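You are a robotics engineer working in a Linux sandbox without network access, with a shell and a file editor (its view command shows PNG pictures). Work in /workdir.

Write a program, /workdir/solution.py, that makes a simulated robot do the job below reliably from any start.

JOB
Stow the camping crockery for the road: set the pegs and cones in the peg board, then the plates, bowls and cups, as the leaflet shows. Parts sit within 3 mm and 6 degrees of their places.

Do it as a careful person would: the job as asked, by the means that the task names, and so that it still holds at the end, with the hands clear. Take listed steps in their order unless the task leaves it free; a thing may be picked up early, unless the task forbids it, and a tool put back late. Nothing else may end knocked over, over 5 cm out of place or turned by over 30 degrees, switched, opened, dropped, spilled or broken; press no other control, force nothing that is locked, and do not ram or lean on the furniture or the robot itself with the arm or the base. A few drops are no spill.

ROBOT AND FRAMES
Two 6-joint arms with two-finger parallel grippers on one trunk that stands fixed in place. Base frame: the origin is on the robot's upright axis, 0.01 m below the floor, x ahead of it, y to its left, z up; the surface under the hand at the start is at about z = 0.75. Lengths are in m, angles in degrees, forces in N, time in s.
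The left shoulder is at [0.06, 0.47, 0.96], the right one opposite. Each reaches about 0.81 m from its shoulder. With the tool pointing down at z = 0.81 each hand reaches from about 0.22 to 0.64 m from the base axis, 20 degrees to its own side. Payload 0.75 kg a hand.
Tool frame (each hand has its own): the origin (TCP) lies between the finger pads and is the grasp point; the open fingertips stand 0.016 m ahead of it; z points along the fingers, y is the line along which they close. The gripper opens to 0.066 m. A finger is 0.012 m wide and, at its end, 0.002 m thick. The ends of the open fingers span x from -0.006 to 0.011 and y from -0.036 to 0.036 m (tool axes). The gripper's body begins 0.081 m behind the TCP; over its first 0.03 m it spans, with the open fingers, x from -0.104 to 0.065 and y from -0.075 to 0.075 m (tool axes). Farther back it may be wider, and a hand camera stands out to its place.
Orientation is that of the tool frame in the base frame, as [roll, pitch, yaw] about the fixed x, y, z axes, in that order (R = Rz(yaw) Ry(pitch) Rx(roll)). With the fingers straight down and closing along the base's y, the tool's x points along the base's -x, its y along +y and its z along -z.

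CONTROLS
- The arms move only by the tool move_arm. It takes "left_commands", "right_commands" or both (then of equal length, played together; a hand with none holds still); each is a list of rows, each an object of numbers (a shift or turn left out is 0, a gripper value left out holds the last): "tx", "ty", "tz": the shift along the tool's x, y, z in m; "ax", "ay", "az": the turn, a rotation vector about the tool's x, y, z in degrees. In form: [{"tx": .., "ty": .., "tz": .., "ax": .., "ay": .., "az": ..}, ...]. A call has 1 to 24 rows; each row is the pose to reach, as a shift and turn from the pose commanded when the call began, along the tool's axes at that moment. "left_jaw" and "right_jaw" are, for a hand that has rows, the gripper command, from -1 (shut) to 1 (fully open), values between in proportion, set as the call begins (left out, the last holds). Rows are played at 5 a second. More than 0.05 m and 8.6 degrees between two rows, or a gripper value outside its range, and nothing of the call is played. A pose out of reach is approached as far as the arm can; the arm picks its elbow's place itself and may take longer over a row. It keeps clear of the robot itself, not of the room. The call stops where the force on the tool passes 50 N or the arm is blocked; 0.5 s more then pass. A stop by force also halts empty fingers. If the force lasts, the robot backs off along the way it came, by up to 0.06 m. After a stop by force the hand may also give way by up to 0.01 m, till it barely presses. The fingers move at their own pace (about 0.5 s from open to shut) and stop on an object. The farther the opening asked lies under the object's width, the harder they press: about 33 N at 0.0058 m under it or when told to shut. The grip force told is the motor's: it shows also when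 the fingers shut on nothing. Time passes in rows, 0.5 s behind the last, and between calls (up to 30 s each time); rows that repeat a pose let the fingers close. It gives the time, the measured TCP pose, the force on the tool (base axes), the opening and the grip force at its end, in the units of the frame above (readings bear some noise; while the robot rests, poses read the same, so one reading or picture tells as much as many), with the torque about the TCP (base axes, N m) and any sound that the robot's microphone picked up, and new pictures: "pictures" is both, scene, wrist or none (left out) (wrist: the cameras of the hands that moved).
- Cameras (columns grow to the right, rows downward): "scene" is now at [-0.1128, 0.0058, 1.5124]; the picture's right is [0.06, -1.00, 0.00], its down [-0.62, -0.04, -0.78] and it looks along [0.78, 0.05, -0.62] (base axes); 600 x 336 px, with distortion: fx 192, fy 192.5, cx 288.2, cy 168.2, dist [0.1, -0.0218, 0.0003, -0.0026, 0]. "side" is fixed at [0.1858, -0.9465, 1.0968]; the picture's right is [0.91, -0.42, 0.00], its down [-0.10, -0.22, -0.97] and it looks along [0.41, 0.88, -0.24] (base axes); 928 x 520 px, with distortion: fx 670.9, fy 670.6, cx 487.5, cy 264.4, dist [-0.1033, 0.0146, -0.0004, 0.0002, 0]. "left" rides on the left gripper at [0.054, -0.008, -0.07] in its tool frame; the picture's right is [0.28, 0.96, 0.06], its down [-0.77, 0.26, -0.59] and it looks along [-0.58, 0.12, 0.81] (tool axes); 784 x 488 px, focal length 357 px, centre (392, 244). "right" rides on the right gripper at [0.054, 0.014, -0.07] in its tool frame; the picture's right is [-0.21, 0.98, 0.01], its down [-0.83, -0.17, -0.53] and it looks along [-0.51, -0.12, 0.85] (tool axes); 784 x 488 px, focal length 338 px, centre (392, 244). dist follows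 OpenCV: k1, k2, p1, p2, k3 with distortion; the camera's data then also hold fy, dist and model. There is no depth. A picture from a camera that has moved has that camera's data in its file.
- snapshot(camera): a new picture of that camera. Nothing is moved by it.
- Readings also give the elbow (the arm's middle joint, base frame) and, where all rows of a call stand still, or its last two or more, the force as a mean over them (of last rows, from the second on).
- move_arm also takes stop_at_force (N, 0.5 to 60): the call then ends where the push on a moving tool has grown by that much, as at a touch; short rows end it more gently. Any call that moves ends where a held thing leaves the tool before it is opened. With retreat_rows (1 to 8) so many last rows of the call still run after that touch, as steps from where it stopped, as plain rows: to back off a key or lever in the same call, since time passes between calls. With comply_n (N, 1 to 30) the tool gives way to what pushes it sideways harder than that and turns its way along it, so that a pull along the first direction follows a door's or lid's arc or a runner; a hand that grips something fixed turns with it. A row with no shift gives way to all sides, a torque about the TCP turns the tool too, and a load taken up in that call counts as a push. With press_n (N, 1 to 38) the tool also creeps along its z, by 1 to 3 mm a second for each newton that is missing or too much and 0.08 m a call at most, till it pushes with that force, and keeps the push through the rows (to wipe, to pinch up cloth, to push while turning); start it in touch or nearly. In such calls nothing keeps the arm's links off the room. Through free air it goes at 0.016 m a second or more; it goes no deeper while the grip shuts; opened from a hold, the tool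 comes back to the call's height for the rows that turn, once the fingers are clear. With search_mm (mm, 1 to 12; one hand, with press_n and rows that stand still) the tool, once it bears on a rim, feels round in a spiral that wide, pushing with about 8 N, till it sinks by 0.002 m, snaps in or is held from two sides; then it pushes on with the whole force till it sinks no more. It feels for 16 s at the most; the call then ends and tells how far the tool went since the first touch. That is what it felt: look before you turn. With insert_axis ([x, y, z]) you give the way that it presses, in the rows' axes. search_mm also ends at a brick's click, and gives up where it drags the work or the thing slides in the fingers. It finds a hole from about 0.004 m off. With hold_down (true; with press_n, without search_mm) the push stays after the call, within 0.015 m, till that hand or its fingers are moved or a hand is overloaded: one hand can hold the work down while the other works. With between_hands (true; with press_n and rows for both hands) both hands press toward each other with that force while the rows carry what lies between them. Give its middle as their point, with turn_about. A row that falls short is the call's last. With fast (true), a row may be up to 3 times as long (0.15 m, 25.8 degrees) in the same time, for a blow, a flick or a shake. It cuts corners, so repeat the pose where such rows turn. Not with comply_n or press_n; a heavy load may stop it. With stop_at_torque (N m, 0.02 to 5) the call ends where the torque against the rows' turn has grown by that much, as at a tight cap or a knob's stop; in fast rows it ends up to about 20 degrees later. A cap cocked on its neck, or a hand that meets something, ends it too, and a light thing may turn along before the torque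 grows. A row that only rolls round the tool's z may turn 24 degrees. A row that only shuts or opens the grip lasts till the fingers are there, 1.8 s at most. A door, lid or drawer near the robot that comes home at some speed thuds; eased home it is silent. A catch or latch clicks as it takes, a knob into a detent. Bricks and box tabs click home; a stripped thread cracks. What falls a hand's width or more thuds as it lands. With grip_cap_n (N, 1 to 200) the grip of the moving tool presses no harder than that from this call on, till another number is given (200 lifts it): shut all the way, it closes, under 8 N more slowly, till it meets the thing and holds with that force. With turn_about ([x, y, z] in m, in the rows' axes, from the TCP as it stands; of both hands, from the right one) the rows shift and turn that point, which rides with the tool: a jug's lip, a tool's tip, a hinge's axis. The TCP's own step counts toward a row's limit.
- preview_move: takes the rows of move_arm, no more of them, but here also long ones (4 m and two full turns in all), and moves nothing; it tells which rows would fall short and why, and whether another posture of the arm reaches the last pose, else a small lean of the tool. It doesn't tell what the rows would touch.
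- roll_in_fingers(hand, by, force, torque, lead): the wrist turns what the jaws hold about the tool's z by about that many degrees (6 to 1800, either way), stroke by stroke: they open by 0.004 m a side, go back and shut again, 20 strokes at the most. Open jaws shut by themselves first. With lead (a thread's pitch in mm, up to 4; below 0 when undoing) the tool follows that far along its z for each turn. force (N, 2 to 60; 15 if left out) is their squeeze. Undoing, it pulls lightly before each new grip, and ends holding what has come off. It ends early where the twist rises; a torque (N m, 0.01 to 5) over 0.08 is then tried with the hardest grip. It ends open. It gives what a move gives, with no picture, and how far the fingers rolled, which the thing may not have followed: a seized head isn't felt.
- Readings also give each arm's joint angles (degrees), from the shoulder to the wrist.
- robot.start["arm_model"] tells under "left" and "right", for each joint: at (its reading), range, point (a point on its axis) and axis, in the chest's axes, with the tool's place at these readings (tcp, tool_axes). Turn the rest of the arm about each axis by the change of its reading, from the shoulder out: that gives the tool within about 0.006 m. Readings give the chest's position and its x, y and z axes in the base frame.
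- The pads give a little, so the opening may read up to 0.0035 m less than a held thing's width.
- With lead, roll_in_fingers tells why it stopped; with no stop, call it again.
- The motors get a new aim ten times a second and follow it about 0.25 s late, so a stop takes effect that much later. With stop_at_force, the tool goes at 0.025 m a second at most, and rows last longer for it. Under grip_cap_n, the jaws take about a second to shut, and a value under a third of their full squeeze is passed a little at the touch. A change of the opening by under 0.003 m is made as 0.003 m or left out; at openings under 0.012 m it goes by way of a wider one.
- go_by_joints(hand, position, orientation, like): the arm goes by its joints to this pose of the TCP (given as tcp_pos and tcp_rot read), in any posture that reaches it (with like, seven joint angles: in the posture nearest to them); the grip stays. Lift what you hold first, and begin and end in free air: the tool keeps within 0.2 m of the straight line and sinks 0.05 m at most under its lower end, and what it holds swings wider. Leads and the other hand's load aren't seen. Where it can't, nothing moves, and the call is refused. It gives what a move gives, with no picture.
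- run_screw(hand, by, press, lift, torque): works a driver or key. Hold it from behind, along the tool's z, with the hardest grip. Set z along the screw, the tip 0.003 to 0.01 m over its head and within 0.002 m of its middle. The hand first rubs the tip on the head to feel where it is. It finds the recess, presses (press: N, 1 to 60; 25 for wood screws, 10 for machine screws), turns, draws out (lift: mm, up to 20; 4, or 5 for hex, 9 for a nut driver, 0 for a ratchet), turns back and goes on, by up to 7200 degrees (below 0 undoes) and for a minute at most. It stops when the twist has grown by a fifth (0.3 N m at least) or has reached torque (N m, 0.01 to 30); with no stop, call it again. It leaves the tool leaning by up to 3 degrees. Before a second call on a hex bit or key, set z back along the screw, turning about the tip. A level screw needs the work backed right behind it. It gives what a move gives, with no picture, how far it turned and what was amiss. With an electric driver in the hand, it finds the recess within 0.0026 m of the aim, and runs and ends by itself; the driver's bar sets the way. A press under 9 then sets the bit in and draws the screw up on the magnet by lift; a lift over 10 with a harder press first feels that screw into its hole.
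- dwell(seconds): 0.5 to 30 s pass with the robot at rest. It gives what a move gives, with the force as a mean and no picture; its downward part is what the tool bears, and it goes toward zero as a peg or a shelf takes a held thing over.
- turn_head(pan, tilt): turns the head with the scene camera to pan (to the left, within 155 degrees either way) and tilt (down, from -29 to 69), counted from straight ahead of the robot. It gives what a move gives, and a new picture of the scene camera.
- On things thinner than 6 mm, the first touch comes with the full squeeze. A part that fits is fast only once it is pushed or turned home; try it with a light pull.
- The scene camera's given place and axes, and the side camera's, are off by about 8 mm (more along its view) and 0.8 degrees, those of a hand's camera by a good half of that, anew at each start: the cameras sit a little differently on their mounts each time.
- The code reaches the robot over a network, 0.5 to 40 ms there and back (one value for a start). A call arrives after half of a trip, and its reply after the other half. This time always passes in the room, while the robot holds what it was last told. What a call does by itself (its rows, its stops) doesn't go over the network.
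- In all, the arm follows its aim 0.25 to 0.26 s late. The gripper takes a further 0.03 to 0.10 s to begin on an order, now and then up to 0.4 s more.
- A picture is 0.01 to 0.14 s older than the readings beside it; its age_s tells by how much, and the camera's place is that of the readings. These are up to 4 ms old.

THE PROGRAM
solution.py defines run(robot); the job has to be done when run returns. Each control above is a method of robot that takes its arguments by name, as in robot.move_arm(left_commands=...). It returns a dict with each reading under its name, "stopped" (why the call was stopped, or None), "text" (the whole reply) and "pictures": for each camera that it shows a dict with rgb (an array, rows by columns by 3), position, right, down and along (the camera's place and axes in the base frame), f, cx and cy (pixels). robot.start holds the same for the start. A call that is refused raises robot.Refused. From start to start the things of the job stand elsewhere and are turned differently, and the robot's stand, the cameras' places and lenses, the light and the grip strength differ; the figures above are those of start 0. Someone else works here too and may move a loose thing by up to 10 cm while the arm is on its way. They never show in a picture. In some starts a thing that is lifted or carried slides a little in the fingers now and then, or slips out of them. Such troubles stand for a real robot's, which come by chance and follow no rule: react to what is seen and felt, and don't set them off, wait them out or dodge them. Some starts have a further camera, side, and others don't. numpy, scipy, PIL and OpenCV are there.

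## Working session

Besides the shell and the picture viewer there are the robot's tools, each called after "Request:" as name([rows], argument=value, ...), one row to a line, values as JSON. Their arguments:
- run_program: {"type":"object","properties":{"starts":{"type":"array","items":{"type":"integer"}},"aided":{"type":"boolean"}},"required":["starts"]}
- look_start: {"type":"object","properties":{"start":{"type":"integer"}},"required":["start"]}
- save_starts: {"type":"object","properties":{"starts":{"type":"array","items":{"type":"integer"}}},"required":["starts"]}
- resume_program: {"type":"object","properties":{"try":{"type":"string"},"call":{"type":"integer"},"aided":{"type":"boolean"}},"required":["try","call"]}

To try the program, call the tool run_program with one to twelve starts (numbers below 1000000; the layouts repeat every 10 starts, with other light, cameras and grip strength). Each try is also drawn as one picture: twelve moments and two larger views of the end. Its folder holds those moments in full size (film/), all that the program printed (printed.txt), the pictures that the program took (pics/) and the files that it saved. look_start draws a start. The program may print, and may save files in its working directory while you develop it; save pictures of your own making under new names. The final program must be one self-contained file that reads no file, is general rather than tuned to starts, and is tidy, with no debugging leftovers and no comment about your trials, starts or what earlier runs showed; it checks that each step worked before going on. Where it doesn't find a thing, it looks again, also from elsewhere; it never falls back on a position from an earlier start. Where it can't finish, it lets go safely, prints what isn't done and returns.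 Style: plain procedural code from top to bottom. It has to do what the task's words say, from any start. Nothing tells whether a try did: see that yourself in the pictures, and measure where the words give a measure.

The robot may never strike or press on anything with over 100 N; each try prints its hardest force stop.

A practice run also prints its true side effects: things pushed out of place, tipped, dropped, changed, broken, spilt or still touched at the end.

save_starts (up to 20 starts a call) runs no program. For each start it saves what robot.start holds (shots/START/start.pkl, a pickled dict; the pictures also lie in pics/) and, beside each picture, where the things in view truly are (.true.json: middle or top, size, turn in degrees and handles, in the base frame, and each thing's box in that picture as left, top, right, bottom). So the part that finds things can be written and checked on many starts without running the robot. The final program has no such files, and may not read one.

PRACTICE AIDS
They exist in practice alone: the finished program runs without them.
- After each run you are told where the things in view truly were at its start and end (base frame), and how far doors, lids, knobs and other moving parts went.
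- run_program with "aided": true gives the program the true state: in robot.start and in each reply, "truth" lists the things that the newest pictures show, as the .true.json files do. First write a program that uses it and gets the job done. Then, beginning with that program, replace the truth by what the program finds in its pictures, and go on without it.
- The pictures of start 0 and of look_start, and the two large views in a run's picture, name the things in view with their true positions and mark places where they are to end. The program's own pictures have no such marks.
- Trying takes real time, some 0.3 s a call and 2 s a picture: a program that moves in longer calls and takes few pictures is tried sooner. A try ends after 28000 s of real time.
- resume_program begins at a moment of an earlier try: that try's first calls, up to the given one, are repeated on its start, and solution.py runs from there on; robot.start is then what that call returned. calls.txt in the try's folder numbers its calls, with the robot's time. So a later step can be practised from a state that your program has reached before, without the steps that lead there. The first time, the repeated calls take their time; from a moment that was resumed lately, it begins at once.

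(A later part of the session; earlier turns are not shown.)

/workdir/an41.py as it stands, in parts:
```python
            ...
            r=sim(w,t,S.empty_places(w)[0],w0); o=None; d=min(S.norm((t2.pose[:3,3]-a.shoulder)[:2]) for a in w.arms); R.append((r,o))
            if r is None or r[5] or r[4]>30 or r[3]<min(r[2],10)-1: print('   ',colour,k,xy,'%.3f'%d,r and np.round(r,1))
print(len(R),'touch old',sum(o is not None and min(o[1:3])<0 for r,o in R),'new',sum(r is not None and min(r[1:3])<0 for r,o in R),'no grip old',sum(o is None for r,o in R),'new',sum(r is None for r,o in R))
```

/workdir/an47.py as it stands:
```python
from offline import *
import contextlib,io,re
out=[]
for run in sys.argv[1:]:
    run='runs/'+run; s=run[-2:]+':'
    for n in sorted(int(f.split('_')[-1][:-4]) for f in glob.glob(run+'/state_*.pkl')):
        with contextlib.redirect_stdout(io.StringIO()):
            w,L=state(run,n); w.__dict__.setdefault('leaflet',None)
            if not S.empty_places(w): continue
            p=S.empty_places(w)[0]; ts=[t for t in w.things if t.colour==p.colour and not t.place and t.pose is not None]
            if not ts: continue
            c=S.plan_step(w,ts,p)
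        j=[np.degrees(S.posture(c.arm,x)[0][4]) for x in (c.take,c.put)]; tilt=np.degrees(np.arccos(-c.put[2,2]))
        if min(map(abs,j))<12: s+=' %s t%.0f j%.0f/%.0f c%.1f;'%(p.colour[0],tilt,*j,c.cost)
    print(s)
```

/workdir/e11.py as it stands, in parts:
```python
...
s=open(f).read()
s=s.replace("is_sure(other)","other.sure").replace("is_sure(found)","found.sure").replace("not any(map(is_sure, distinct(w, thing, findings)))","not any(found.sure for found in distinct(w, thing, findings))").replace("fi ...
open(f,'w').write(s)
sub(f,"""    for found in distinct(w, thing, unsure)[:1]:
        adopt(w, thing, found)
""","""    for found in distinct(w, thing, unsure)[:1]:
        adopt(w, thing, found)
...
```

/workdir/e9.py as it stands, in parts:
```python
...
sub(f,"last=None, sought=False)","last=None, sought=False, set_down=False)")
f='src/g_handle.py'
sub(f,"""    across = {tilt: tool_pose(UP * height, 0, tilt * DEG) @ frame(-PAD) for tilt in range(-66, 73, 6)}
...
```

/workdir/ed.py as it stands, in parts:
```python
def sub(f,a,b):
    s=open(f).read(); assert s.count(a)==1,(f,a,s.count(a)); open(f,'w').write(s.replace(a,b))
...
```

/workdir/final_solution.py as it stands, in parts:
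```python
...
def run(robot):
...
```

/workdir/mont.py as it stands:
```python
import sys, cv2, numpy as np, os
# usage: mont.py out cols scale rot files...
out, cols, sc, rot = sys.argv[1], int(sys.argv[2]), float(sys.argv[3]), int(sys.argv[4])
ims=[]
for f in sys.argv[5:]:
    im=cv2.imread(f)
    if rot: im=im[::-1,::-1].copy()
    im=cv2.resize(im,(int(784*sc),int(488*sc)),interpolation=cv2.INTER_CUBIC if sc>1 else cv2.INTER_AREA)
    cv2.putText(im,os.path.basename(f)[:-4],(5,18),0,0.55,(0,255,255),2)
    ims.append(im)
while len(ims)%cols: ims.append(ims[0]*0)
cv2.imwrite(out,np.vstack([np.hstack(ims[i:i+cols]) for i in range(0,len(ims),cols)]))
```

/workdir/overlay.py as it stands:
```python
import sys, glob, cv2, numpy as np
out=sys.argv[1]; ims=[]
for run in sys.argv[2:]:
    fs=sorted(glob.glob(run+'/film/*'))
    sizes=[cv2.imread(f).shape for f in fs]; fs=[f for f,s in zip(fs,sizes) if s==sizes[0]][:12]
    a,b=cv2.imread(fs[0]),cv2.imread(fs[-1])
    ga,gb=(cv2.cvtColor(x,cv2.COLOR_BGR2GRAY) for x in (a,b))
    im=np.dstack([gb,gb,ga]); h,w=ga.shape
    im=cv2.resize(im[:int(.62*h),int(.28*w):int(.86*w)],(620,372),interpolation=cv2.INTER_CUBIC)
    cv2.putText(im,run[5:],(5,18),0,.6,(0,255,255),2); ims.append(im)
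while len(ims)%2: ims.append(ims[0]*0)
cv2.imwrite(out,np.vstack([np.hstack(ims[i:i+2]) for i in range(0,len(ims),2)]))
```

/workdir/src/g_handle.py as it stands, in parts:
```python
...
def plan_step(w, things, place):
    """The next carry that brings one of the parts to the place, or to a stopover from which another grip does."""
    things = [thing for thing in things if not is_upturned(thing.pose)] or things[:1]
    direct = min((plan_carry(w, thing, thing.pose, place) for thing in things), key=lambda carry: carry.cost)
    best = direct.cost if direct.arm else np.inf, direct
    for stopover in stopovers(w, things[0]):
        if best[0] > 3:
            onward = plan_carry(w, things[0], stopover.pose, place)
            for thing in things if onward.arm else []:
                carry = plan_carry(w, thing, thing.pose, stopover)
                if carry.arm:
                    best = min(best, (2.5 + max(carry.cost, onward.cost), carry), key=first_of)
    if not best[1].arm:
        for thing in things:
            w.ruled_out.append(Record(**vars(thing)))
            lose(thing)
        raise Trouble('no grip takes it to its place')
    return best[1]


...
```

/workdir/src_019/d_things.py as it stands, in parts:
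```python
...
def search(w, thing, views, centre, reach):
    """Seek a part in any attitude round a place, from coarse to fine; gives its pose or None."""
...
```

```bash
cd /workdir && python3 - <<'E'
from ed import sub
sub('src/g_handle.py',"if best[0] > 3:","if best[0] > 1.8:")
sub('src/g_handle.py',"(2.5 + max(carry.cost, onward.cost), carry)","(1.5 + max(carry.cost, onward.cost), carry)")
E
R="031_start42 031_start51 045_start74 045_start76"; python3 an47.py $R; timeout 500 python3 an41.py 3 038_start61 038_start71 031_start42 | tail -1; python3 final.py && python3 unused.py && cp final_solution.py solution.py && diff final_042.py solution.py
```

```text
42: w t54 j-37/12 c1.2;
51: w t30 j11/43 c0.4;
74: w t54 j13/8 c1.4; w t30 j8/40 c0.1; w t54 j-25/11 c0.8; g t30 j9/41 c0.6;
76: w t30 j8/42 c0.3;
150 touch old 0 new 2 no grip old 150 new 1
unused top ['run']
attrs never read {None}
longest line 155
994c994
<               max(0, joints[1] - arm.limits[1, 1] + 4 * DEG) / (2 * DEG))
---
>               max(0, joints[1] - arm.limits[1, 1] + 4 * DEG) / (2 * DEG), max(0, 9 * DEG - abs(joints[4])) / (6 * DEG))
1414c1414
<         if best[0] > 3:
---
>         if best[0] > 1.8:
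1419c1419
<                     best = min(best, (2.5 + max(carry.cost, onward.cost), carry), key=first_of)
---
>                     best = min(best, (1.5 + max(carry.cost, onward.cost), carry), key=first_of)
1494c1494
< DESCENTS = {'peg': (30, 17, 11, 5, -2), 'cone': (30, 17, 11, 5, -2), 'plate': (90, 54, 35, 18, 8, 3, 0),
---
> DESCENTS = {'peg': (30, 17, 9.5, 4, -2), 'cone': (30, 17, 9.5, 4, -2), 'plate': (90, 54, 35, 18, 8, 3, 0),
1509c1509
<     """Let the part down into its place, aiming anew at each step, till it is there or something holds it up."""
---
>     """Let the part down in steps till it is in its place or held up; a pin that lands on the rim is slid toward its hole."""
1519,1521c1519,1523
<         for _ in range(3):
<             move(w, arm, tool_over(arm, carry.put, target, height), pace=0.003, free=False)
<             if offset_from(thing.pose, target)[1] < max(height, 0) + 2 * MM:
---
>         goal = tool_over(arm, carry.put, target, height)
>         for _ in range(4 if thing.kind in PINNED else 3):
>             move(w, arm, goal, pace=0.003, free=False)
>             above = offset_from(thing.pose, target)[1]
>             if above < max(height, 0) + 2 * MM:
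1522a1525,1527
>             if thing.kind in PINNED and above > 0.7 * PIN:
>                 toward_hole = unit((target[:3, 3] - transform(arm.pose, lead)) * [1, 1, 0])
>                 goal = shifted(goal, 1.5 * MM * toward_hole)
```

```bash
cd /workdir && cp solution.py final_050.py && cp -r src src_050 && sed -i 's/if r is None or r\[5\] or/if r is None or min(r[1:3])<0 or r[5] or/' an41.py && timeout 500 python3 an41.py 3 038_start61 038_start71 031_start42 | grep -v foot | cut -c1-150
```

```text
    teal 14 [753.5 217.2] 0.738 [ 0.8 72.6 -0.1 -0.1  5.   0.  58.1 30.7]
    orange 13 [ 797.5 -352.3] 0.747 [ 2.1 30.  -0.5 -0.5 10.1  0.  61.4 36.4]
    orange 15 [ 868.4 -450.4] 0.809 None
    orange 21 [ 824.8 -416. ] 0.767 [ 3.7 43.7 43.  14.4 45.9  0.  62.8 44.4]
    orange 22 [ 827.5 -416. ] 0.769 [ 3.8 41.3 43.  14.5 46.5  0.  63.6 44.4]
150 touch old 0 new 2 no grip old 150 new 1
```

Request:
run_program(starts=[78,79,80,81,82,83])

```text
start 78: the program ran to its end; ended at 1009 s after 680 calls; force stops 0; side effects: none; picture: runs/050_start78/film.png
truly, at the start (base frame, m): peg board middle [0.468, -0.038, 0.757], turned -91.0 degrees; crockery peg middle [0.388, 0.231, 0.791], turned -97.0 degrees; crockery peg middle [0.382, 0.187, 0.791], turned -97.0 degrees; crockery peg middle [0.431, 0.225, 0.791], turned -97.0 degrees; crockery peg middle [0.426, 0.182, 0.791], turned -97.0 degrees; crockery peg middle [0.474, 0.219, 0.791], turned -97.0 degrees; crockery peg middle [0.469, 0.176, 0.791], turned -97.0 degrees; crockery peg middle [0.518, 0.214, 0.791], turned -97.0 degrees; crockery peg middle [0.512, 0.171, 0.791], turned -97.0 degrees; cup cone middle [0.403, -0.268, 0.776], turned -99.0 degrees; camping cup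 middle [0.472, -0.393, 0.78], turned -75.0 degrees; cup cone middle [0.475, -0.279, 0.776], turned -99.0 degrees; camping cup middle [0.574, -0.405, 0.78], turned -108.0 degrees; cup cone middle [0.547, -0.29, 0.776], turned -99.0 degrees; camping cup middle [0.31, -0.305, 0.78], turned -103.0 degrees; camping plate middle [0.453, 0.351, 0.759], turned -110.0 degrees
truly, at the end (base frame, m): peg board middle [0.468, -0.038, 0.757], turned -91.0 degrees; crockery peg middle [0.552, -0.013, 0.791], turned -104.0 degrees; crockery peg middle [0.445, -0.012, 0.791], turned -108.0 degrees; crockery peg middle [0.554, 0.093, 0.791], turned -99.0 degrees; crockery peg middle [0.447, 0.096, 0.791], turned -103.0 degrees; crockery peg middle [0.55, -0.119, 0.791], turned -137.0 degrees; crockery peg middle [0.498, -0.066, 0.791], turned -98.0 degrees; crockery peg middle [0.496, -0.172, 0.791], turned -135.0 degrees; crockery peg middle [0.443, -0.118, 0.791], turned -118.0 degrees; cup cone middle [0.389, -0.171, 0.776], turned -85.0 degrees; camping cup middle [0.393, 0.043, 0.799], turned -27.0 degrees; cup cone middle [0.393, 0.043, 0.776], turned -73.0 degrees; camping cup middle [0.392, -0.064, 0.799], turned -64.0 degrees; cup cone middle [0.391, -0.064, 0.776], turned -71.0 degrees; camping cup middle [0.39, -0.17, 0.799], turned -95.0 degrees; camping plate middle [0.499, 0.042, 0.783], turned -56.0 degrees
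Everything is stowed.

start 79: the program ran to its end; ended at 1082 s after 747 calls; force stops 0; side effects: none; picture: runs/050_start79/film.png
truly, at the start (base frame, m): 
truly, at the end (base frame, m): peg board middle [0.532, -0.074, 0.751], turned -98.0 degrees; crockery peg middle [0.63, 0.045, 0.785], turned -90.0 degrees; crockery peg middle [0.616, -0.059, 0.785], turned -112.0 degrees; crockery peg middle [0.512, -0.045, 0.785], turned -110.0 degrees; crockery peg middle [0.602, -0.163, 0.785], turned -122.0 degrees; crockery peg middle [0.526, 0.059, 0.785], turned -105.0 degrees; crockery peg middle [0.542, -0.208, 0.785], turned -131.0 degrees; crockery peg middle [0.557, -0.104, 0.785], turned -129.0 degrees; crockery peg middle [0.498, -0.149, 0.785], turned -126.0 degrees; cup cone middle [0.467, 0.015, 0.771], turned -86.0 degrees; camping cup middle [0.467, 0.015, 0.793], turned -35.0 degrees; cup cone middle [0.439, -0.194, 0.771], turned -123.0 degrees; camping cup middle [0.454, -0.089, 0.793], turned -89.0 degrees; cup cone middle [0.453, -0.089, 0.771], turned -76.0 degrees; camping cup middle [0.44, -0.193, 0.793], turned -85.0 degrees; camping plate middle [0.572, 0.0, 0.777], turned 126.0 degrees
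Everything is stowed.

start 80: the program ran to its end; ended at 1047 s after 701 calls; force stops 0; side effects: none; picture: runs/050_start80/film.png
truly, at the start (base frame, m): peg board middle [0.483, -0.034, 0.761], turned -90.0 degrees; crockery peg middle [0.4, 0.235, 0.798], turned -90.0 degrees; crockery peg middle [0.4, 0.189, 0.798], turned -90.0 degrees; crockery peg middle [0.446, 0.235, 0.798], turned -90.0 degrees; crockery peg middle [0.445, 0.189, 0.798], turned -90.0 degrees; crockery peg middle [0.492, 0.235, 0.798], turned -90.0 degrees; crockery peg middle [0.491, 0.189, 0.798], turned -90.0 degrees; crockery peg middle [0.537, 0.234, 0.798], turned -90.0 degrees; crockery peg middle [0.537, 0.189, 0.798], turned -90.0 degrees; cup cone middle [0.381, -0.266, 0.782], turned -94.0 degrees; camping cup middle [0.61, -0.37, 0.787], turned -87.0 degrees; cup cone middle [0.458, -0.271, 0.782], turned -94.0 degrees; camping cup middle [0.512, -0.363, 0.787], turned -95.0 degrees; cup cone middle [0.534, -0.277, 0.782], turned -94.0 degrees; camping cup middle [0.415, -0.4, 0.787], turned -59.0 degrees; camping plate middle [0.502, 0.372, 0.764], turned -92.0 degrees
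truly, at the end (base frame, m): peg board middle [0.485, -0.036, 0.761], turned -90.0 degrees; crockery peg middle [0.572, -0.008, 0.798], turned -98.0 degrees; crockery peg middle [0.572, 0.104, 0.798], turned -87.0 degrees; crockery peg middle [0.46, -0.009, 0.798], turned -105.0 degrees; crockery peg middle [0.572, -0.12, 0.798], turned -128.0 degrees; crockery peg middle [0.459, 0.104, 0.798], turned -102.0 degrees; crockery peg middle [0.517, -0.176, 0.798], turned -133.0 degrees; crockery peg middle [0.516, -0.064, 0.798], turned -129.0 degrees; crockery peg middle [0.461, -0.12, 0.798], turned -116.0 degrees; cup cone middle [0.404, 0.048, 0.782], turned -67.0 degrees; camping cup middle [0.404, 0.048, 0.806], turned -41.0 degrees; cup cone middle [0.404, -0.064, 0.782], turned -72.0 degrees; camping cup middle [0.406, -0.065, 0.806], turned -58.0 degrees; cup cone middle [0.404, -0.177, 0.782], turned -97.0 degrees; camping cup middle [0.406, -0.176, 0.806], turned -30.0 degrees; camping plate middle [0.516, 0.048, 0.791], turned -63.0 degrees
Everything is stowed.

start 81: the program ran to its end; ended at 1089 s after 737 calls; force stops 0; side effects: none; picture: runs/050_start81/film.png
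truly, at the start (base frame, m): 
truly, at the end (base frame, m): peg board middle [0.503, -0.054, 0.757], turned -97.0 degrees; crockery peg middle [0.596, -0.036, 0.794], turned -110.0 degrees; crockery peg middle [0.609, 0.079, 0.794], turned -141.0 degrees; crockery peg middle [0.481, -0.023, 0.794], turned -116.0 degrees; crockery peg middle [0.532, -0.087, 0.794], turned -126.0 degrees; crockery peg middle [0.583, -0.151, 0.794], turned -142.0 degrees; crockery peg middle [0.519, -0.202, 0.794], turned -136.0 degrees; crockery peg middle [0.494, 0.092, 0.794], turned -111.0 degrees; crockery peg middle [0.468, -0.138, 0.794], turned -128.0 degrees; cup cone middle [0.417, -0.074, 0.778], turned -79.0 degrees; camping cup middle [0.431, 0.042, 0.803], turned -43.0 degrees; cup cone middle [0.404, -0.188, 0.778], turned -81.0 degrees; camping cup middle [0.418, -0.073, 0.803], turned -50.0 degrees; cup cone middle [0.43, 0.041, 0.778], turned -62.0 degrees; camping cup middle [0.405, -0.188, 0.803], turned -60.0 degrees; camping plate middle [0.547, 0.028, 0.785], turned -7.0 degrees
Everything is stowed.

start 82: the program ran to its end; ended at 1065 s after 718 calls; force stops 0; side effects: none; picture: runs/050_start82/film.png
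truly, at the start (base frame, m): 
truly, at the end (base frame, m): peg board middle [0.512, -0.044, 0.75], turned -95.0 degrees; crockery peg middle [0.612, 0.09, 0.786], turned -95.0 degrees; crockery peg middle [0.602, -0.023, 0.786], turned -126.0 degrees; crockery peg middle [0.489, -0.014, 0.786], turned -112.0 degrees; crockery peg middle [0.593, -0.137, 0.786], turned -129.0 degrees; crockery peg middle [0.498, 0.099, 0.786], turned -107.0 degrees; crockery peg middle [0.541, -0.075, 0.786], turned -121.0 degrees; crockery peg middle [0.531, -0.188, 0.786], turned -141.0 degrees; crockery peg middle [0.479, -0.128, 0.786], turned -116.0 degrees; cup cone middle [0.418, -0.179, 0.771], turned -91.0 degrees; camping cup middle [0.437, 0.047, 0.795], turned -52.0 degrees; cup cone middle [0.437, 0.048, 0.771], turned -70.0 degrees; camping cup middle [0.429, -0.065, 0.795], turned -41.0 degrees; cup cone middle [0.428, -0.066, 0.771], turned -76.0 degrees; camping cup middle [0.42, -0.179, 0.795], turned -75.0 degrees; camping plate middle [0.551, 0.038, 0.778], turned -44.0 degrees
Everything is stowed.

start 83: the program ran to its end; ended at 1012 s after 680 calls; force stops 0; side effects: none; picture: runs/050_start83/film.png
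truly, at the start (base frame, m): peg board middle [0.551, 0.032, 0.759], turned -89.0 degrees; crockery peg middle [0.384, 0.283, 0.792], turned -84.0 degrees; crockery peg middle [0.388, 0.241, 0.792], turned -84.0 degrees; crockery peg middle [0.425, 0.287, 0.792], turned -84.0 degrees; crockery peg middle [0.43, 0.246, 0.792], turned -84.0 degrees; crockery peg middle [0.467, 0.292, 0.792], turned -84.0 degrees; crockery peg middle [0.471, 0.25, 0.792], turned -84.0 degrees; crockery peg middle [0.508, 0.296, 0.792], turned -84.0 degrees; crockery peg middle [0.513, 0.255, 0.792], turned -84.0 degrees; cup cone middle [0.461, -0.215, 0.778], turned -84.0 degrees; camping cup middle [0.636, -0.331, 0.782], turned -85.0 degrees; cup cone middle [0.53, -0.207, 0.778], turned -84.0 degrees; camping cup middle [0.333, -0.197, 0.782], turned -113.0 degrees; cup cone middle [0.6, -0.2, 0.778], turned -84.0 degrees; camping cup middle [0.545, -0.318, 0.782], turned -99.0 degrees; camping plate middle [0.397, 0.41, 0.761], turned -102.0 degrees
truly, at the end (base frame, m): peg board middle [0.552, 0.034, 0.759], turned -89.0 degrees; crockery peg middle [0.631, 0.06, 0.792], turned -90.0 degrees; crockery peg middle [0.581, 0.009, 0.792], turned -86.0 degrees; crockery peg middle [0.63, 0.163, 0.792], turned -86.0 degrees; crockery peg middle [0.581, -0.093, 0.792], turned -70.0 degrees; crockery peg middle [0.529, 0.059, 0.792], turned -101.0 degrees; crockery peg middle [0.528, 0.162, 0.792], turned -90.0 degrees; crockery peg middle [0.53, -0.043, 0.792], turned -94.0 degrees; crockery peg middle [0.633, -0.041, 0.792], turned -104.0 degrees; cup cone middle [0.478, 0.111, 0.778], turned -63.0 degrees; camping cup middle [0.477, 0.111, 0.8], turned -115.0 degrees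; cup cone middle [0.478, 0.008, 0.778], turned -71.0 degrees; camping cup middle [0.48, 0.008, 0.8], turned -109.0 degrees; cup cone middle [0.479, -0.094, 0.778], turned -69.0 degrees; camping cup middle [0.48, -0.094, 0.8], turned -75.0 degrees; camping plate middle [0.579, 0.111, 0.779], turned -9.0 degrees
Everything is stowed.
```

```bash
cd /workdir && cat > an48.py <<'E'
import glob,re,sys,numpy as np
np.set_printoptions(suppress=True,precision=2,linewidth=200)
num=lambda s: np.array(s.split(),float)
R={}
for d in sorted(sum((glob.glob('runs/'+a+'*') for a in sys.argv[1:]),[])):
    T=open(d+'/out.txt').read()
    for b in T.split('CARRY')[1:]:
        k=b.split()[1]
        if k not in('red','yellow','blue') or 'REST' not in b: continue
        hole=re.search(r'\((\d), \d\) (\w+)',b); at=re.findall(r'\n  at \[([^\]]*)\] lean (\S+)',b)[-1]; rest=re.search(r'REST \w+ \[([^\]]*)\] lean (\S+)',b)
        ch=re.findall(r'check %s \(\d, \d\) \d \[([^\]]*)\] lean (\S+)'%k,T)
        if ch: R.setdefault((hole[1],hole[2]),[]).append(np.r_[num(at[0])[:2],num(rest[1])[:2],float(rest[2]),np.mean([num(c[0])[:2] for c in ch],0)])
for k,v in sorted(R.items()): print(k,len(v),'at, rest, lean, check',np.mean(v,0),np.std(v,0))
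E
python3 an48.py 026 031 038
cat > ends.py <<'E'
import sys,glob,subprocess,os
F=[]
for d in sys.argv[1:]:
    p=sorted(glob.glob(d+'/pics/*_*.png'),key=lambda f:int(os.path.basename(f).split('_')[0]))
    F+=[p[-5],p[-2],p[-1]]
subprocess.run(['python3','mont.py','v/a.png','3','0.55','1']+F)
E
python3 ends.py runs/050_start*; python3 overlay.py v/b.png runs/050_start*
```

```text
('1', 'left') 4 at, rest, lean, check [ 0.3  -0.25  0.6  -1.02  0.15  0.46 -1.09] [0.54 0.32 0.52 0.54 0.11 0.44 0.58]
('1', 'right') 17 at, rest, lean, check [0.07 0.34 0.7  0.72 0.2  0.27 0.1 ] [0.37 0.43 0.86 0.94 0.12 0.53 0.83]
('3', 'right') 18 at, rest, lean, check [0.08 0.03 0.7  0.31 0.23 0.44 0.3 ] [0.46 0.35 0.61 0.5  0.06 0.51 0.53]
('5', 'right') 22 at, rest, lean, check [0.21 0.09 1.27 0.49 0.24 1.05 0.73] [0.41 0.4  0.59 0.52 0.09 0.59 0.5 ]
```

View /workdir/v/a.png

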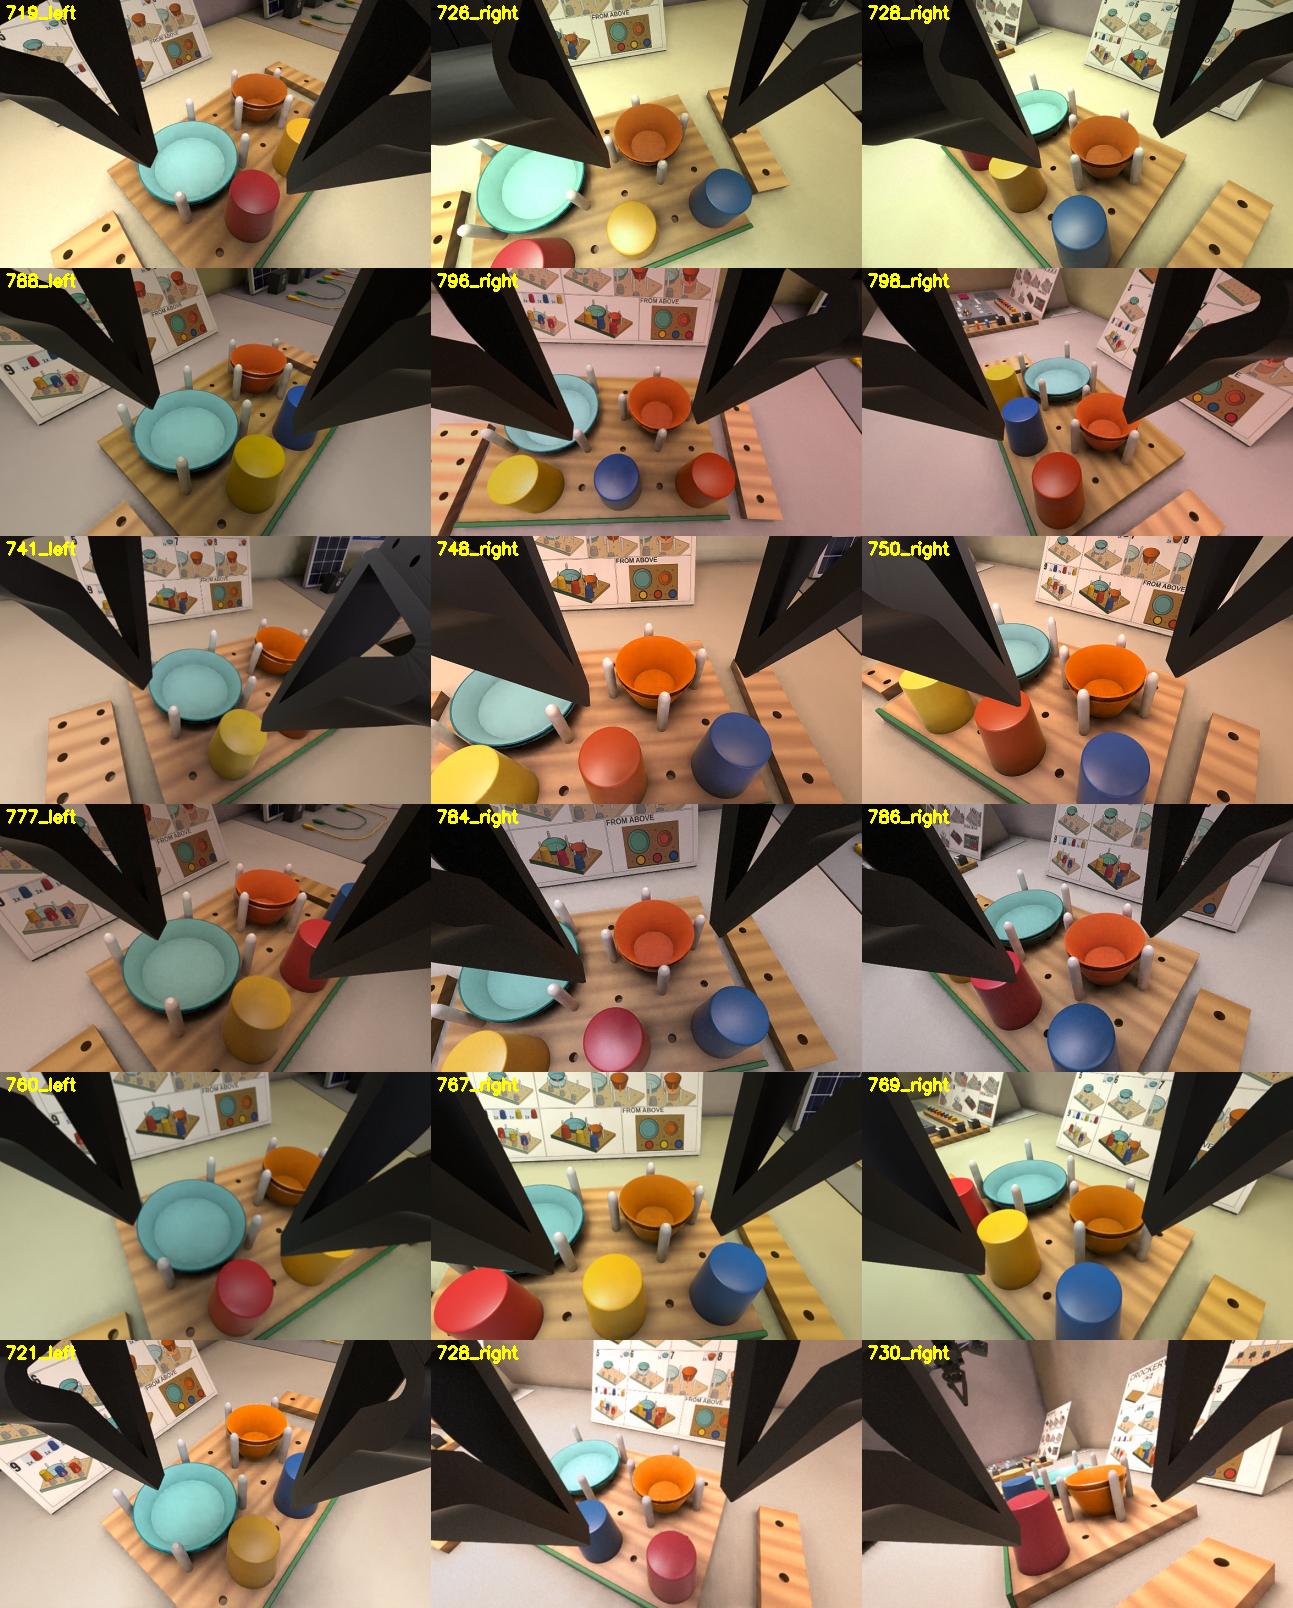

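View /workdir/v/b.png

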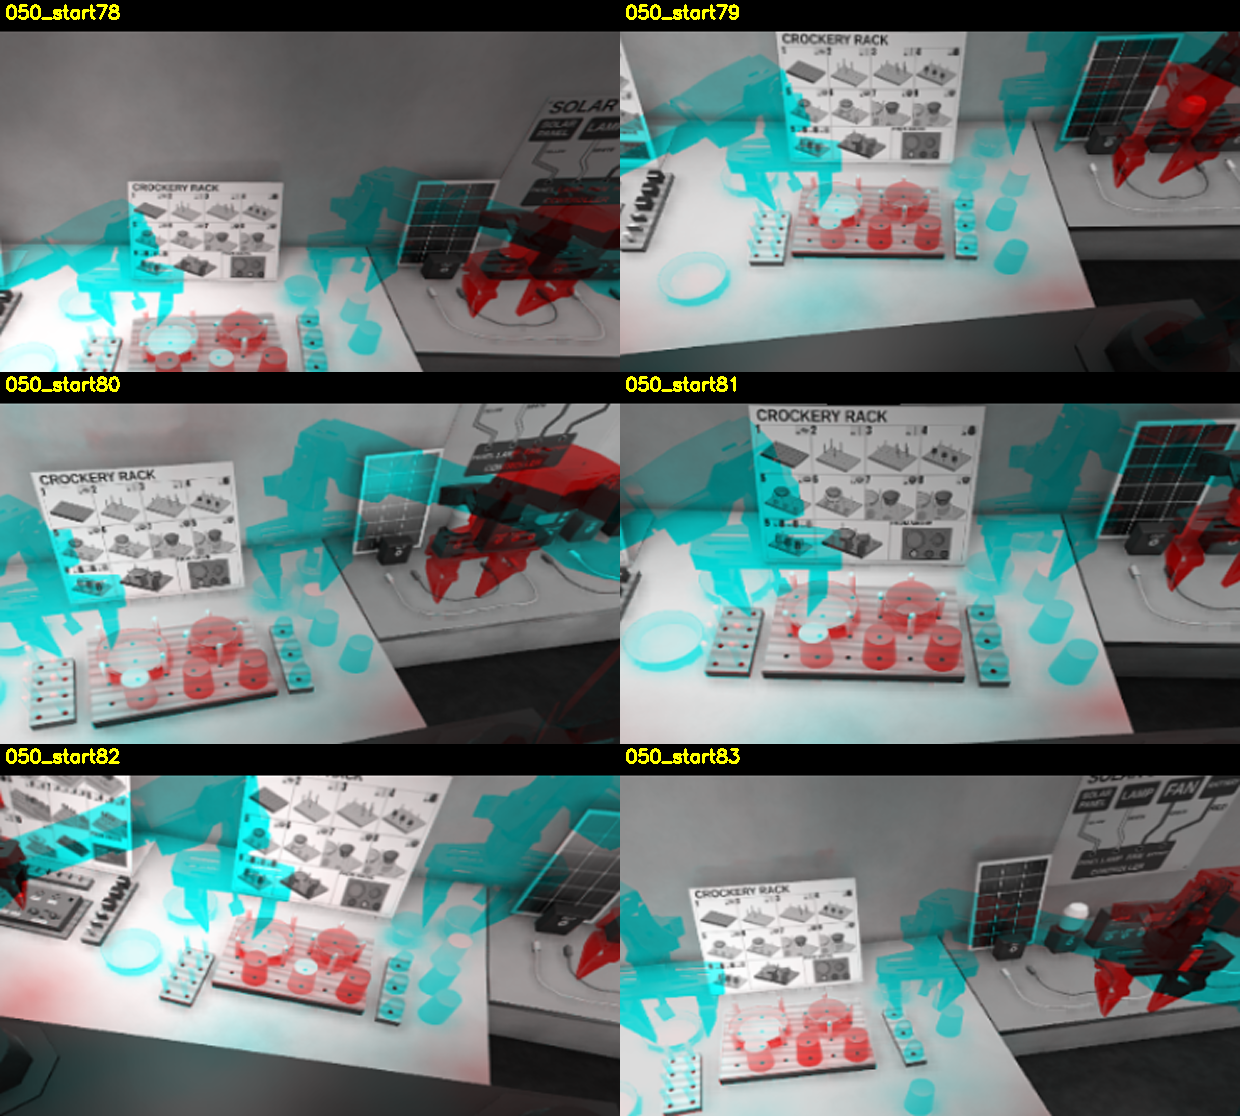

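Request:
run_program(starts=[84,85,86,87,88,89])

```text
start 84: the program ran to its end; ended at 1063 s after 727 calls; force stops 0; side effects: none; picture: runs/051_start84/film.png
truly, at the start (base frame, m): peg board middle [0.534, -0.023, 0.76], turned -100.0 degrees; crockery peg middle [0.364, 0.248, 0.793], turned -89.0 degrees; crockery peg middle [0.365, 0.206, 0.793], turned -89.0 degrees; crockery peg middle [0.406, 0.249, 0.793], turned -89.0 degrees; crockery peg middle [0.407, 0.207, 0.793], turned -89.0 degrees; crockery peg middle [0.449, 0.25, 0.793], turned -89.0 degrees; crockery peg middle [0.45, 0.207, 0.793], turned -89.0 degrees; crockery peg middle [0.491, 0.25, 0.793], turned -89.0 degrees; crockery peg middle [0.492, 0.208, 0.793], turned -89.0 degrees; cup cone middle [0.433, -0.253, 0.779], turned -89.0 degrees; camping cup middle [0.507, -0.361, 0.783], turned -99.0 degrees; cup cone middle [0.504, -0.252, 0.779], turned -89.0 degrees; camping cup middle [0.35, -0.289, 0.783], turned -124.0 degrees; cup cone middle [0.575, -0.251, 0.779], turned -89.0 degrees; camping cup middle [0.602, -0.342, 0.783], turned -94.0 degrees; camping plate middle [0.376, 0.357, 0.762], turned -98.0 degrees
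truly, at the end (base frame, m): peg board middle [0.537, -0.022, 0.76], turned -100.0 degrees; crockery peg middle [0.64, 0.092, 0.793], turned -88.0 degrees; crockery peg middle [0.621, -0.01, 0.793], turned -115.0 degrees; crockery peg middle [0.519, 0.008, 0.793], turned -102.0 degrees; crockery peg middle [0.603, -0.112, 0.793], turned -117.0 degrees; crockery peg middle [0.538, 0.11, 0.793], turned -96.0 degrees; crockery peg middle [0.561, -0.052, 0.793], turned -128.0 degrees; crockery peg middle [0.501, -0.095, 0.793], turned -114.0 degrees; crockery peg middle [0.543, -0.154, 0.793], turned -122.0 degrees; cup cone middle [0.441, -0.136, 0.779], turned -78.0 degrees; camping cup middle [0.478, 0.068, 0.801], turned -59.0 degrees; cup cone middle [0.477, 0.068, 0.779], turned -70.0 degrees; camping cup middle [0.459, -0.033, 0.801], turned -108.0 degrees; cup cone middle [0.459, -0.034, 0.779], turned -71.0 degrees; camping cup middle [0.441, -0.135, 0.801], turned -65.0 degrees; camping plate middle [0.58, 0.05, 0.78], turned 33.0 degrees
Everything is stowed.

start 85: the program ran to its end; ended at 970 s after 648 calls; force stops 0; side effects: none; picture: runs/051_start85/film.png
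truly, at the start (base frame, m): peg board middle [0.516, 0.014, 0.759], turned -87.0 degrees; crockery peg middle [0.394, 0.275, 0.797], turned -87.0 degrees; crockery peg middle [0.396, 0.228, 0.797], turned -87.0 degrees; crockery peg middle [0.441, 0.277, 0.797], turned -87.0 degrees; crockery peg middle [0.444, 0.23, 0.797], turned -87.0 degrees; crockery peg middle [0.488, 0.28, 0.797], turned -87.0 degrees; crockery peg middle [0.491, 0.233, 0.797], turned -87.0 degrees; crockery peg middle [0.535, 0.283, 0.797], turned -87.0 degrees; crockery peg middle [0.538, 0.235, 0.797], turned -87.0 degrees; cup cone middle [0.388, -0.228, 0.781], turned -86.0 degrees; camping cup middle [0.626, -0.277, 0.785], turned -87.0 degrees; cup cone middle [0.466, -0.223, 0.781], turned -86.0 degrees; camping cup middle [0.532, -0.333, 0.785], turned -79.0 degrees; cup cone middle [0.545, -0.217, 0.781], turned -86.0 degrees; camping cup middle [0.42, -0.357, 0.785], turned -62.0 degrees; camping plate middle [0.401, 0.396, 0.762], turned -91.0 degrees
truly, at the end (base frame, m): peg board middle [0.518, 0.014, 0.759], turned -87.0 degrees; crockery peg middle [0.606, 0.047, 0.797], turned -99.0 degrees; crockery peg middle [0.6, 0.162, 0.797], turned -82.0 degrees; crockery peg middle [0.491, 0.041, 0.797], turned -103.0 degrees; crockery peg middle [0.612, -0.068, 0.797], turned -123.0 degrees; crockery peg middle [0.552, -0.014, 0.797], turned -92.0 degrees; crockery peg middle [0.496, -0.074, 0.797], turned -109.0 degrees; crockery peg middle [0.485, 0.156, 0.797], turned -100.0 degrees; crockery peg middle [0.558, -0.129, 0.797], turned -128.0 degrees; cup cone middle [0.43, 0.096, 0.781], turned -67.0 degrees; camping cup middle [0.43, 0.095, 0.805], turned -44.0 degrees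; cup cone middle [0.442, -0.135, 0.781], turned -77.0 degrees; camping cup middle [0.437, -0.02, 0.805], turned -45.0 degrees; cup cone middle [0.436, -0.02, 0.781], turned -63.0 degrees; camping cup middle [0.442, -0.135, 0.805], turned -38.0 degrees; camping plate middle [0.547, 0.102, 0.782], turned 0.0 degrees
Everything is stowed.

start 86: the program ran to its end; ended at 1045 s after 723 calls; force stops 0; side effects: none; picture: runs/051_start86/film.png
truly, at the start (base frame, m): peg board middle [0.553, -0.026, 0.751], turned -88.0 degrees; crockery peg middle [0.389, 0.254, 0.785], turned -102.0 degrees; crockery peg middle [0.38, 0.212, 0.785], turned -102.0 degrees; crockery peg middle [0.431, 0.245, 0.785], turned -102.0 degrees; crockery peg middle [0.422, 0.203, 0.785], turned -102.0 degrees; crockery peg middle [0.472, 0.235, 0.785], turned -102.0 degrees; crockery peg middle [0.463, 0.194, 0.785], turned -102.0 degrees; crockery peg middle [0.514, 0.226, 0.785], turned -102.0 degrees; crockery peg middle [0.505, 0.184, 0.785], turned -102.0 degrees; cup cone middle [0.402, -0.271, 0.77], turned -81.0 degrees; camping cup middle [0.61, -0.409, 0.774], turned -123.0 degrees; cup cone middle [0.472, -0.261, 0.77], turned -81.0 degrees; camping cup middle [0.35, -0.355, 0.774], turned -86.0 degrees; cup cone middle [0.542, -0.25, 0.77], turned -81.0 degrees; camping cup middle [0.505, -0.377, 0.774], turned -101.0 degrees; camping plate middle [0.542, 0.368, 0.753], turned -102.0 degrees
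truly, at the end (base frame, m): peg board middle [0.558, -0.024, 0.751], turned -88.0 degrees; crockery peg middle [0.638, 0.005, 0.785], turned -109.0 degrees; crockery peg middle [0.531, 0.105, 0.785], turned -99.0 degrees; crockery peg middle [0.635, 0.109, 0.785], turned -107.0 degrees; crockery peg middle [0.592, -0.153, 0.785], turned -134.0 degrees; crockery peg middle [0.534, 0.001, 0.785], turned -120.0 degrees; crockery peg middle [0.538, -0.102, 0.785], turned -129.0 degrees; crockery peg middle [0.642, -0.099, 0.785], turned -133.0 degrees; crockery peg middle [0.588, -0.049, 0.785], turned -134.0 degrees; cup cone middle [0.484, -0.052, 0.77], turned -74.0 degrees; camping cup middle [0.481, 0.052, 0.792], turned -78.0 degrees; cup cone middle [0.488, -0.156, 0.77], turned -72.0 degrees; camping cup middle [0.485, -0.053, 0.792], turned -62.0 degrees; cup cone middle [0.48, 0.052, 0.77], turned -53.0 degrees; camping cup middle [0.489, -0.157, 0.792], turned -77.0 degrees; camping plate middle [0.584, 0.055, 0.777], turned -164.0 degrees
Everything is stowed.

start 87: the program ran to its end; ended at 1099 s after 761 calls; force stops 0; side effects: none; picture: runs/051_start87/film.png
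truly, at the start (base frame, m): 
truly, at the end (base frame, m): peg board middle [0.515, -0.028, 0.748], turned -95.0 degrees; crockery peg middle [0.605, -0.008, 0.784], turned -98.0 degrees; crockery peg middle [0.544, -0.059, 0.784], turned -94.0 degrees; crockery peg middle [0.615, 0.104, 0.784], turned -90.0 degrees; crockery peg middle [0.595, -0.119, 0.784], turned -124.0 degrees; crockery peg middle [0.494, 0.002, 0.784], turned -110.0 degrees; crockery peg middle [0.534, -0.17, 0.784], turned -128.0 degrees; crockery peg middle [0.503, 0.114, 0.784], turned -104.0 degrees; crockery peg middle [0.483, -0.109, 0.784], turned -114.0 degrees; cup cone middle [0.433, -0.048, 0.769], turned -77.0 degrees; camping cup middle [0.444, 0.063, 0.793], turned -56.0 degrees; cup cone middle [0.442, 0.063, 0.769], turned -67.0 degrees; camping cup middle [0.433, -0.048, 0.793], turned -76.0 degrees; cup cone middle [0.423, -0.159, 0.769], turned -77.0 degrees; camping cup middle [0.423, -0.159, 0.793], turned -61.0 degrees; camping plate middle [0.554, 0.052, 0.776], turned 9.0 degrees
Everything is stowed.

start 88: the program ran to its end; ended at 947 s after 632 calls; force stops 0; side effects: none; picture: runs/051_start88/film.png
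truly, at the start (base frame, m): peg board middle [0.468, -0.038, 0.757], turned -91.0 degrees; crockery peg middle [0.388, 0.231, 0.791], turned -97.0 degrees; crockery peg middle [0.382, 0.187, 0.791], turned -97.0 degrees; crockery peg middle [0.431, 0.225, 0.791], turned -97.0 degrees; crockery peg middle [0.426, 0.182, 0.791], turned -97.0 degrees; crockery peg middle [0.474, 0.219, 0.791], turned -97.0 degrees; crockery peg middle [0.469, 0.176, 0.791], turned -97.0 degrees; crockery peg middle [0.518, 0.214, 0.791], turned -97.0 degrees; crockery peg middle [0.512, 0.171, 0.791], turned -97.0 degrees; cup cone middle [0.403, -0.268, 0.776], turned -99.0 degrees; camping cup middle [0.472, -0.393, 0.78], turned -75.0 degrees; cup cone middle [0.475, -0.279, 0.776], turned -99.0 degrees; camping cup middle [0.574, -0.405, 0.78], turned -108.0 degrees; cup cone middle [0.547, -0.29, 0.776], turned -99.0 degrees; camping cup middle [0.31, -0.305, 0.78], turned -103.0 degrees; camping plate middle [0.453, 0.351, 0.759], turned -110.0 degrees
truly, at the end (base frame, m): peg board middle [0.469, -0.038, 0.757], turned -91.0 degrees; crockery peg middle [0.553, -0.012, 0.791], turned -104.0 degrees; crockery peg middle [0.554, 0.094, 0.791], turned -93.0 degrees; crockery peg middle [0.446, -0.011, 0.791], turned -113.0 degrees; crockery peg middle [0.447, 0.096, 0.791], turned -101.0 degrees; crockery peg middle [0.551, -0.119, 0.791], turned -133.0 degrees; crockery peg middle [0.499, -0.065, 0.791], turned -98.0 degrees; crockery peg middle [0.497, -0.171, 0.791], turned -134.0 degrees; crockery peg middle [0.445, -0.118, 0.791], turned -116.0 degrees; cup cone middle [0.39, -0.17, 0.776], turned -83.0 degrees; camping cup middle [0.392, 0.043, 0.799], turned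 -25.0 degrees; cup cone middle [0.392, -0.063, 0.776], turned -72.0 degrees; camping cup middle [0.393, -0.063, 0.799], turned -64.0 degrees; cup cone middle [0.393, 0.043, 0.776], turned -73.0 degrees; camping cup middle [0.391, -0.17, 0.799], turned -101.0 degrees; camping plate middle [0.499, 0.041, 0.784], turned -58.0 degrees
Everything is stowed.

start 89: the program ran to its end; ended at 1107 s after 734 calls; force stops 0; side effects: none; picture: runs/051_start89/film.png
truly, at the start (base frame, m): 
truly, at the end (base frame, m): peg board middle [0.532, -0.076, 0.751], turned -98.0 degrees; crockery peg middle [0.632, 0.043, 0.785], turned -95.0 degrees; crockery peg middle [0.617, -0.061, 0.785], turned -119.0 degrees; crockery peg middle [0.513, -0.047, 0.785], turned -110.0 degrees; crockery peg middle [0.527, 0.057, 0.785], turned -98.0 degrees; crockery peg middle [0.602, -0.165, 0.785], turned -132.0 degrees; crockery peg middle [0.557, -0.106, 0.785], turned -122.0 degrees; crockery peg middle [0.542, -0.21, 0.785], turned -135.0 degrees; crockery peg middle [0.498, -0.15, 0.785], turned -123.0 degrees; cup cone middle [0.468, 0.013, 0.771], turned -86.0 degrees; camping cup middle [0.469, 0.014, 0.793], turned -35.0 degrees; cup cone middle [0.438, -0.195, 0.771], turned -123.0 degrees; camping cup middle [0.454, -0.09, 0.793], turned -80.0 degrees; cup cone middle [0.453, -0.091, 0.771], turned -83.0 degrees; camping cup middle [0.439, -0.194, 0.793], turned -85.0 degrees; camping plate middle [0.572, -0.002, 0.778], turned 125.0 degrees
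Stowing the blue cup at column 4, row 1: it is not where it was.
Everything is stowed.
```

```bash
cd /workdir && python3 ends.py runs/051_start*; python3 overlay.py v/b.png runs/051_start*; cmp solution.py final_050.py && cmp solution.py runs/051_start89/solution.py && echo same; grep -n -i -E 'open\(|pickle|imwrite|#DEV|NUDGE|truth|LOG\.' solution.py
```

```text
same
```

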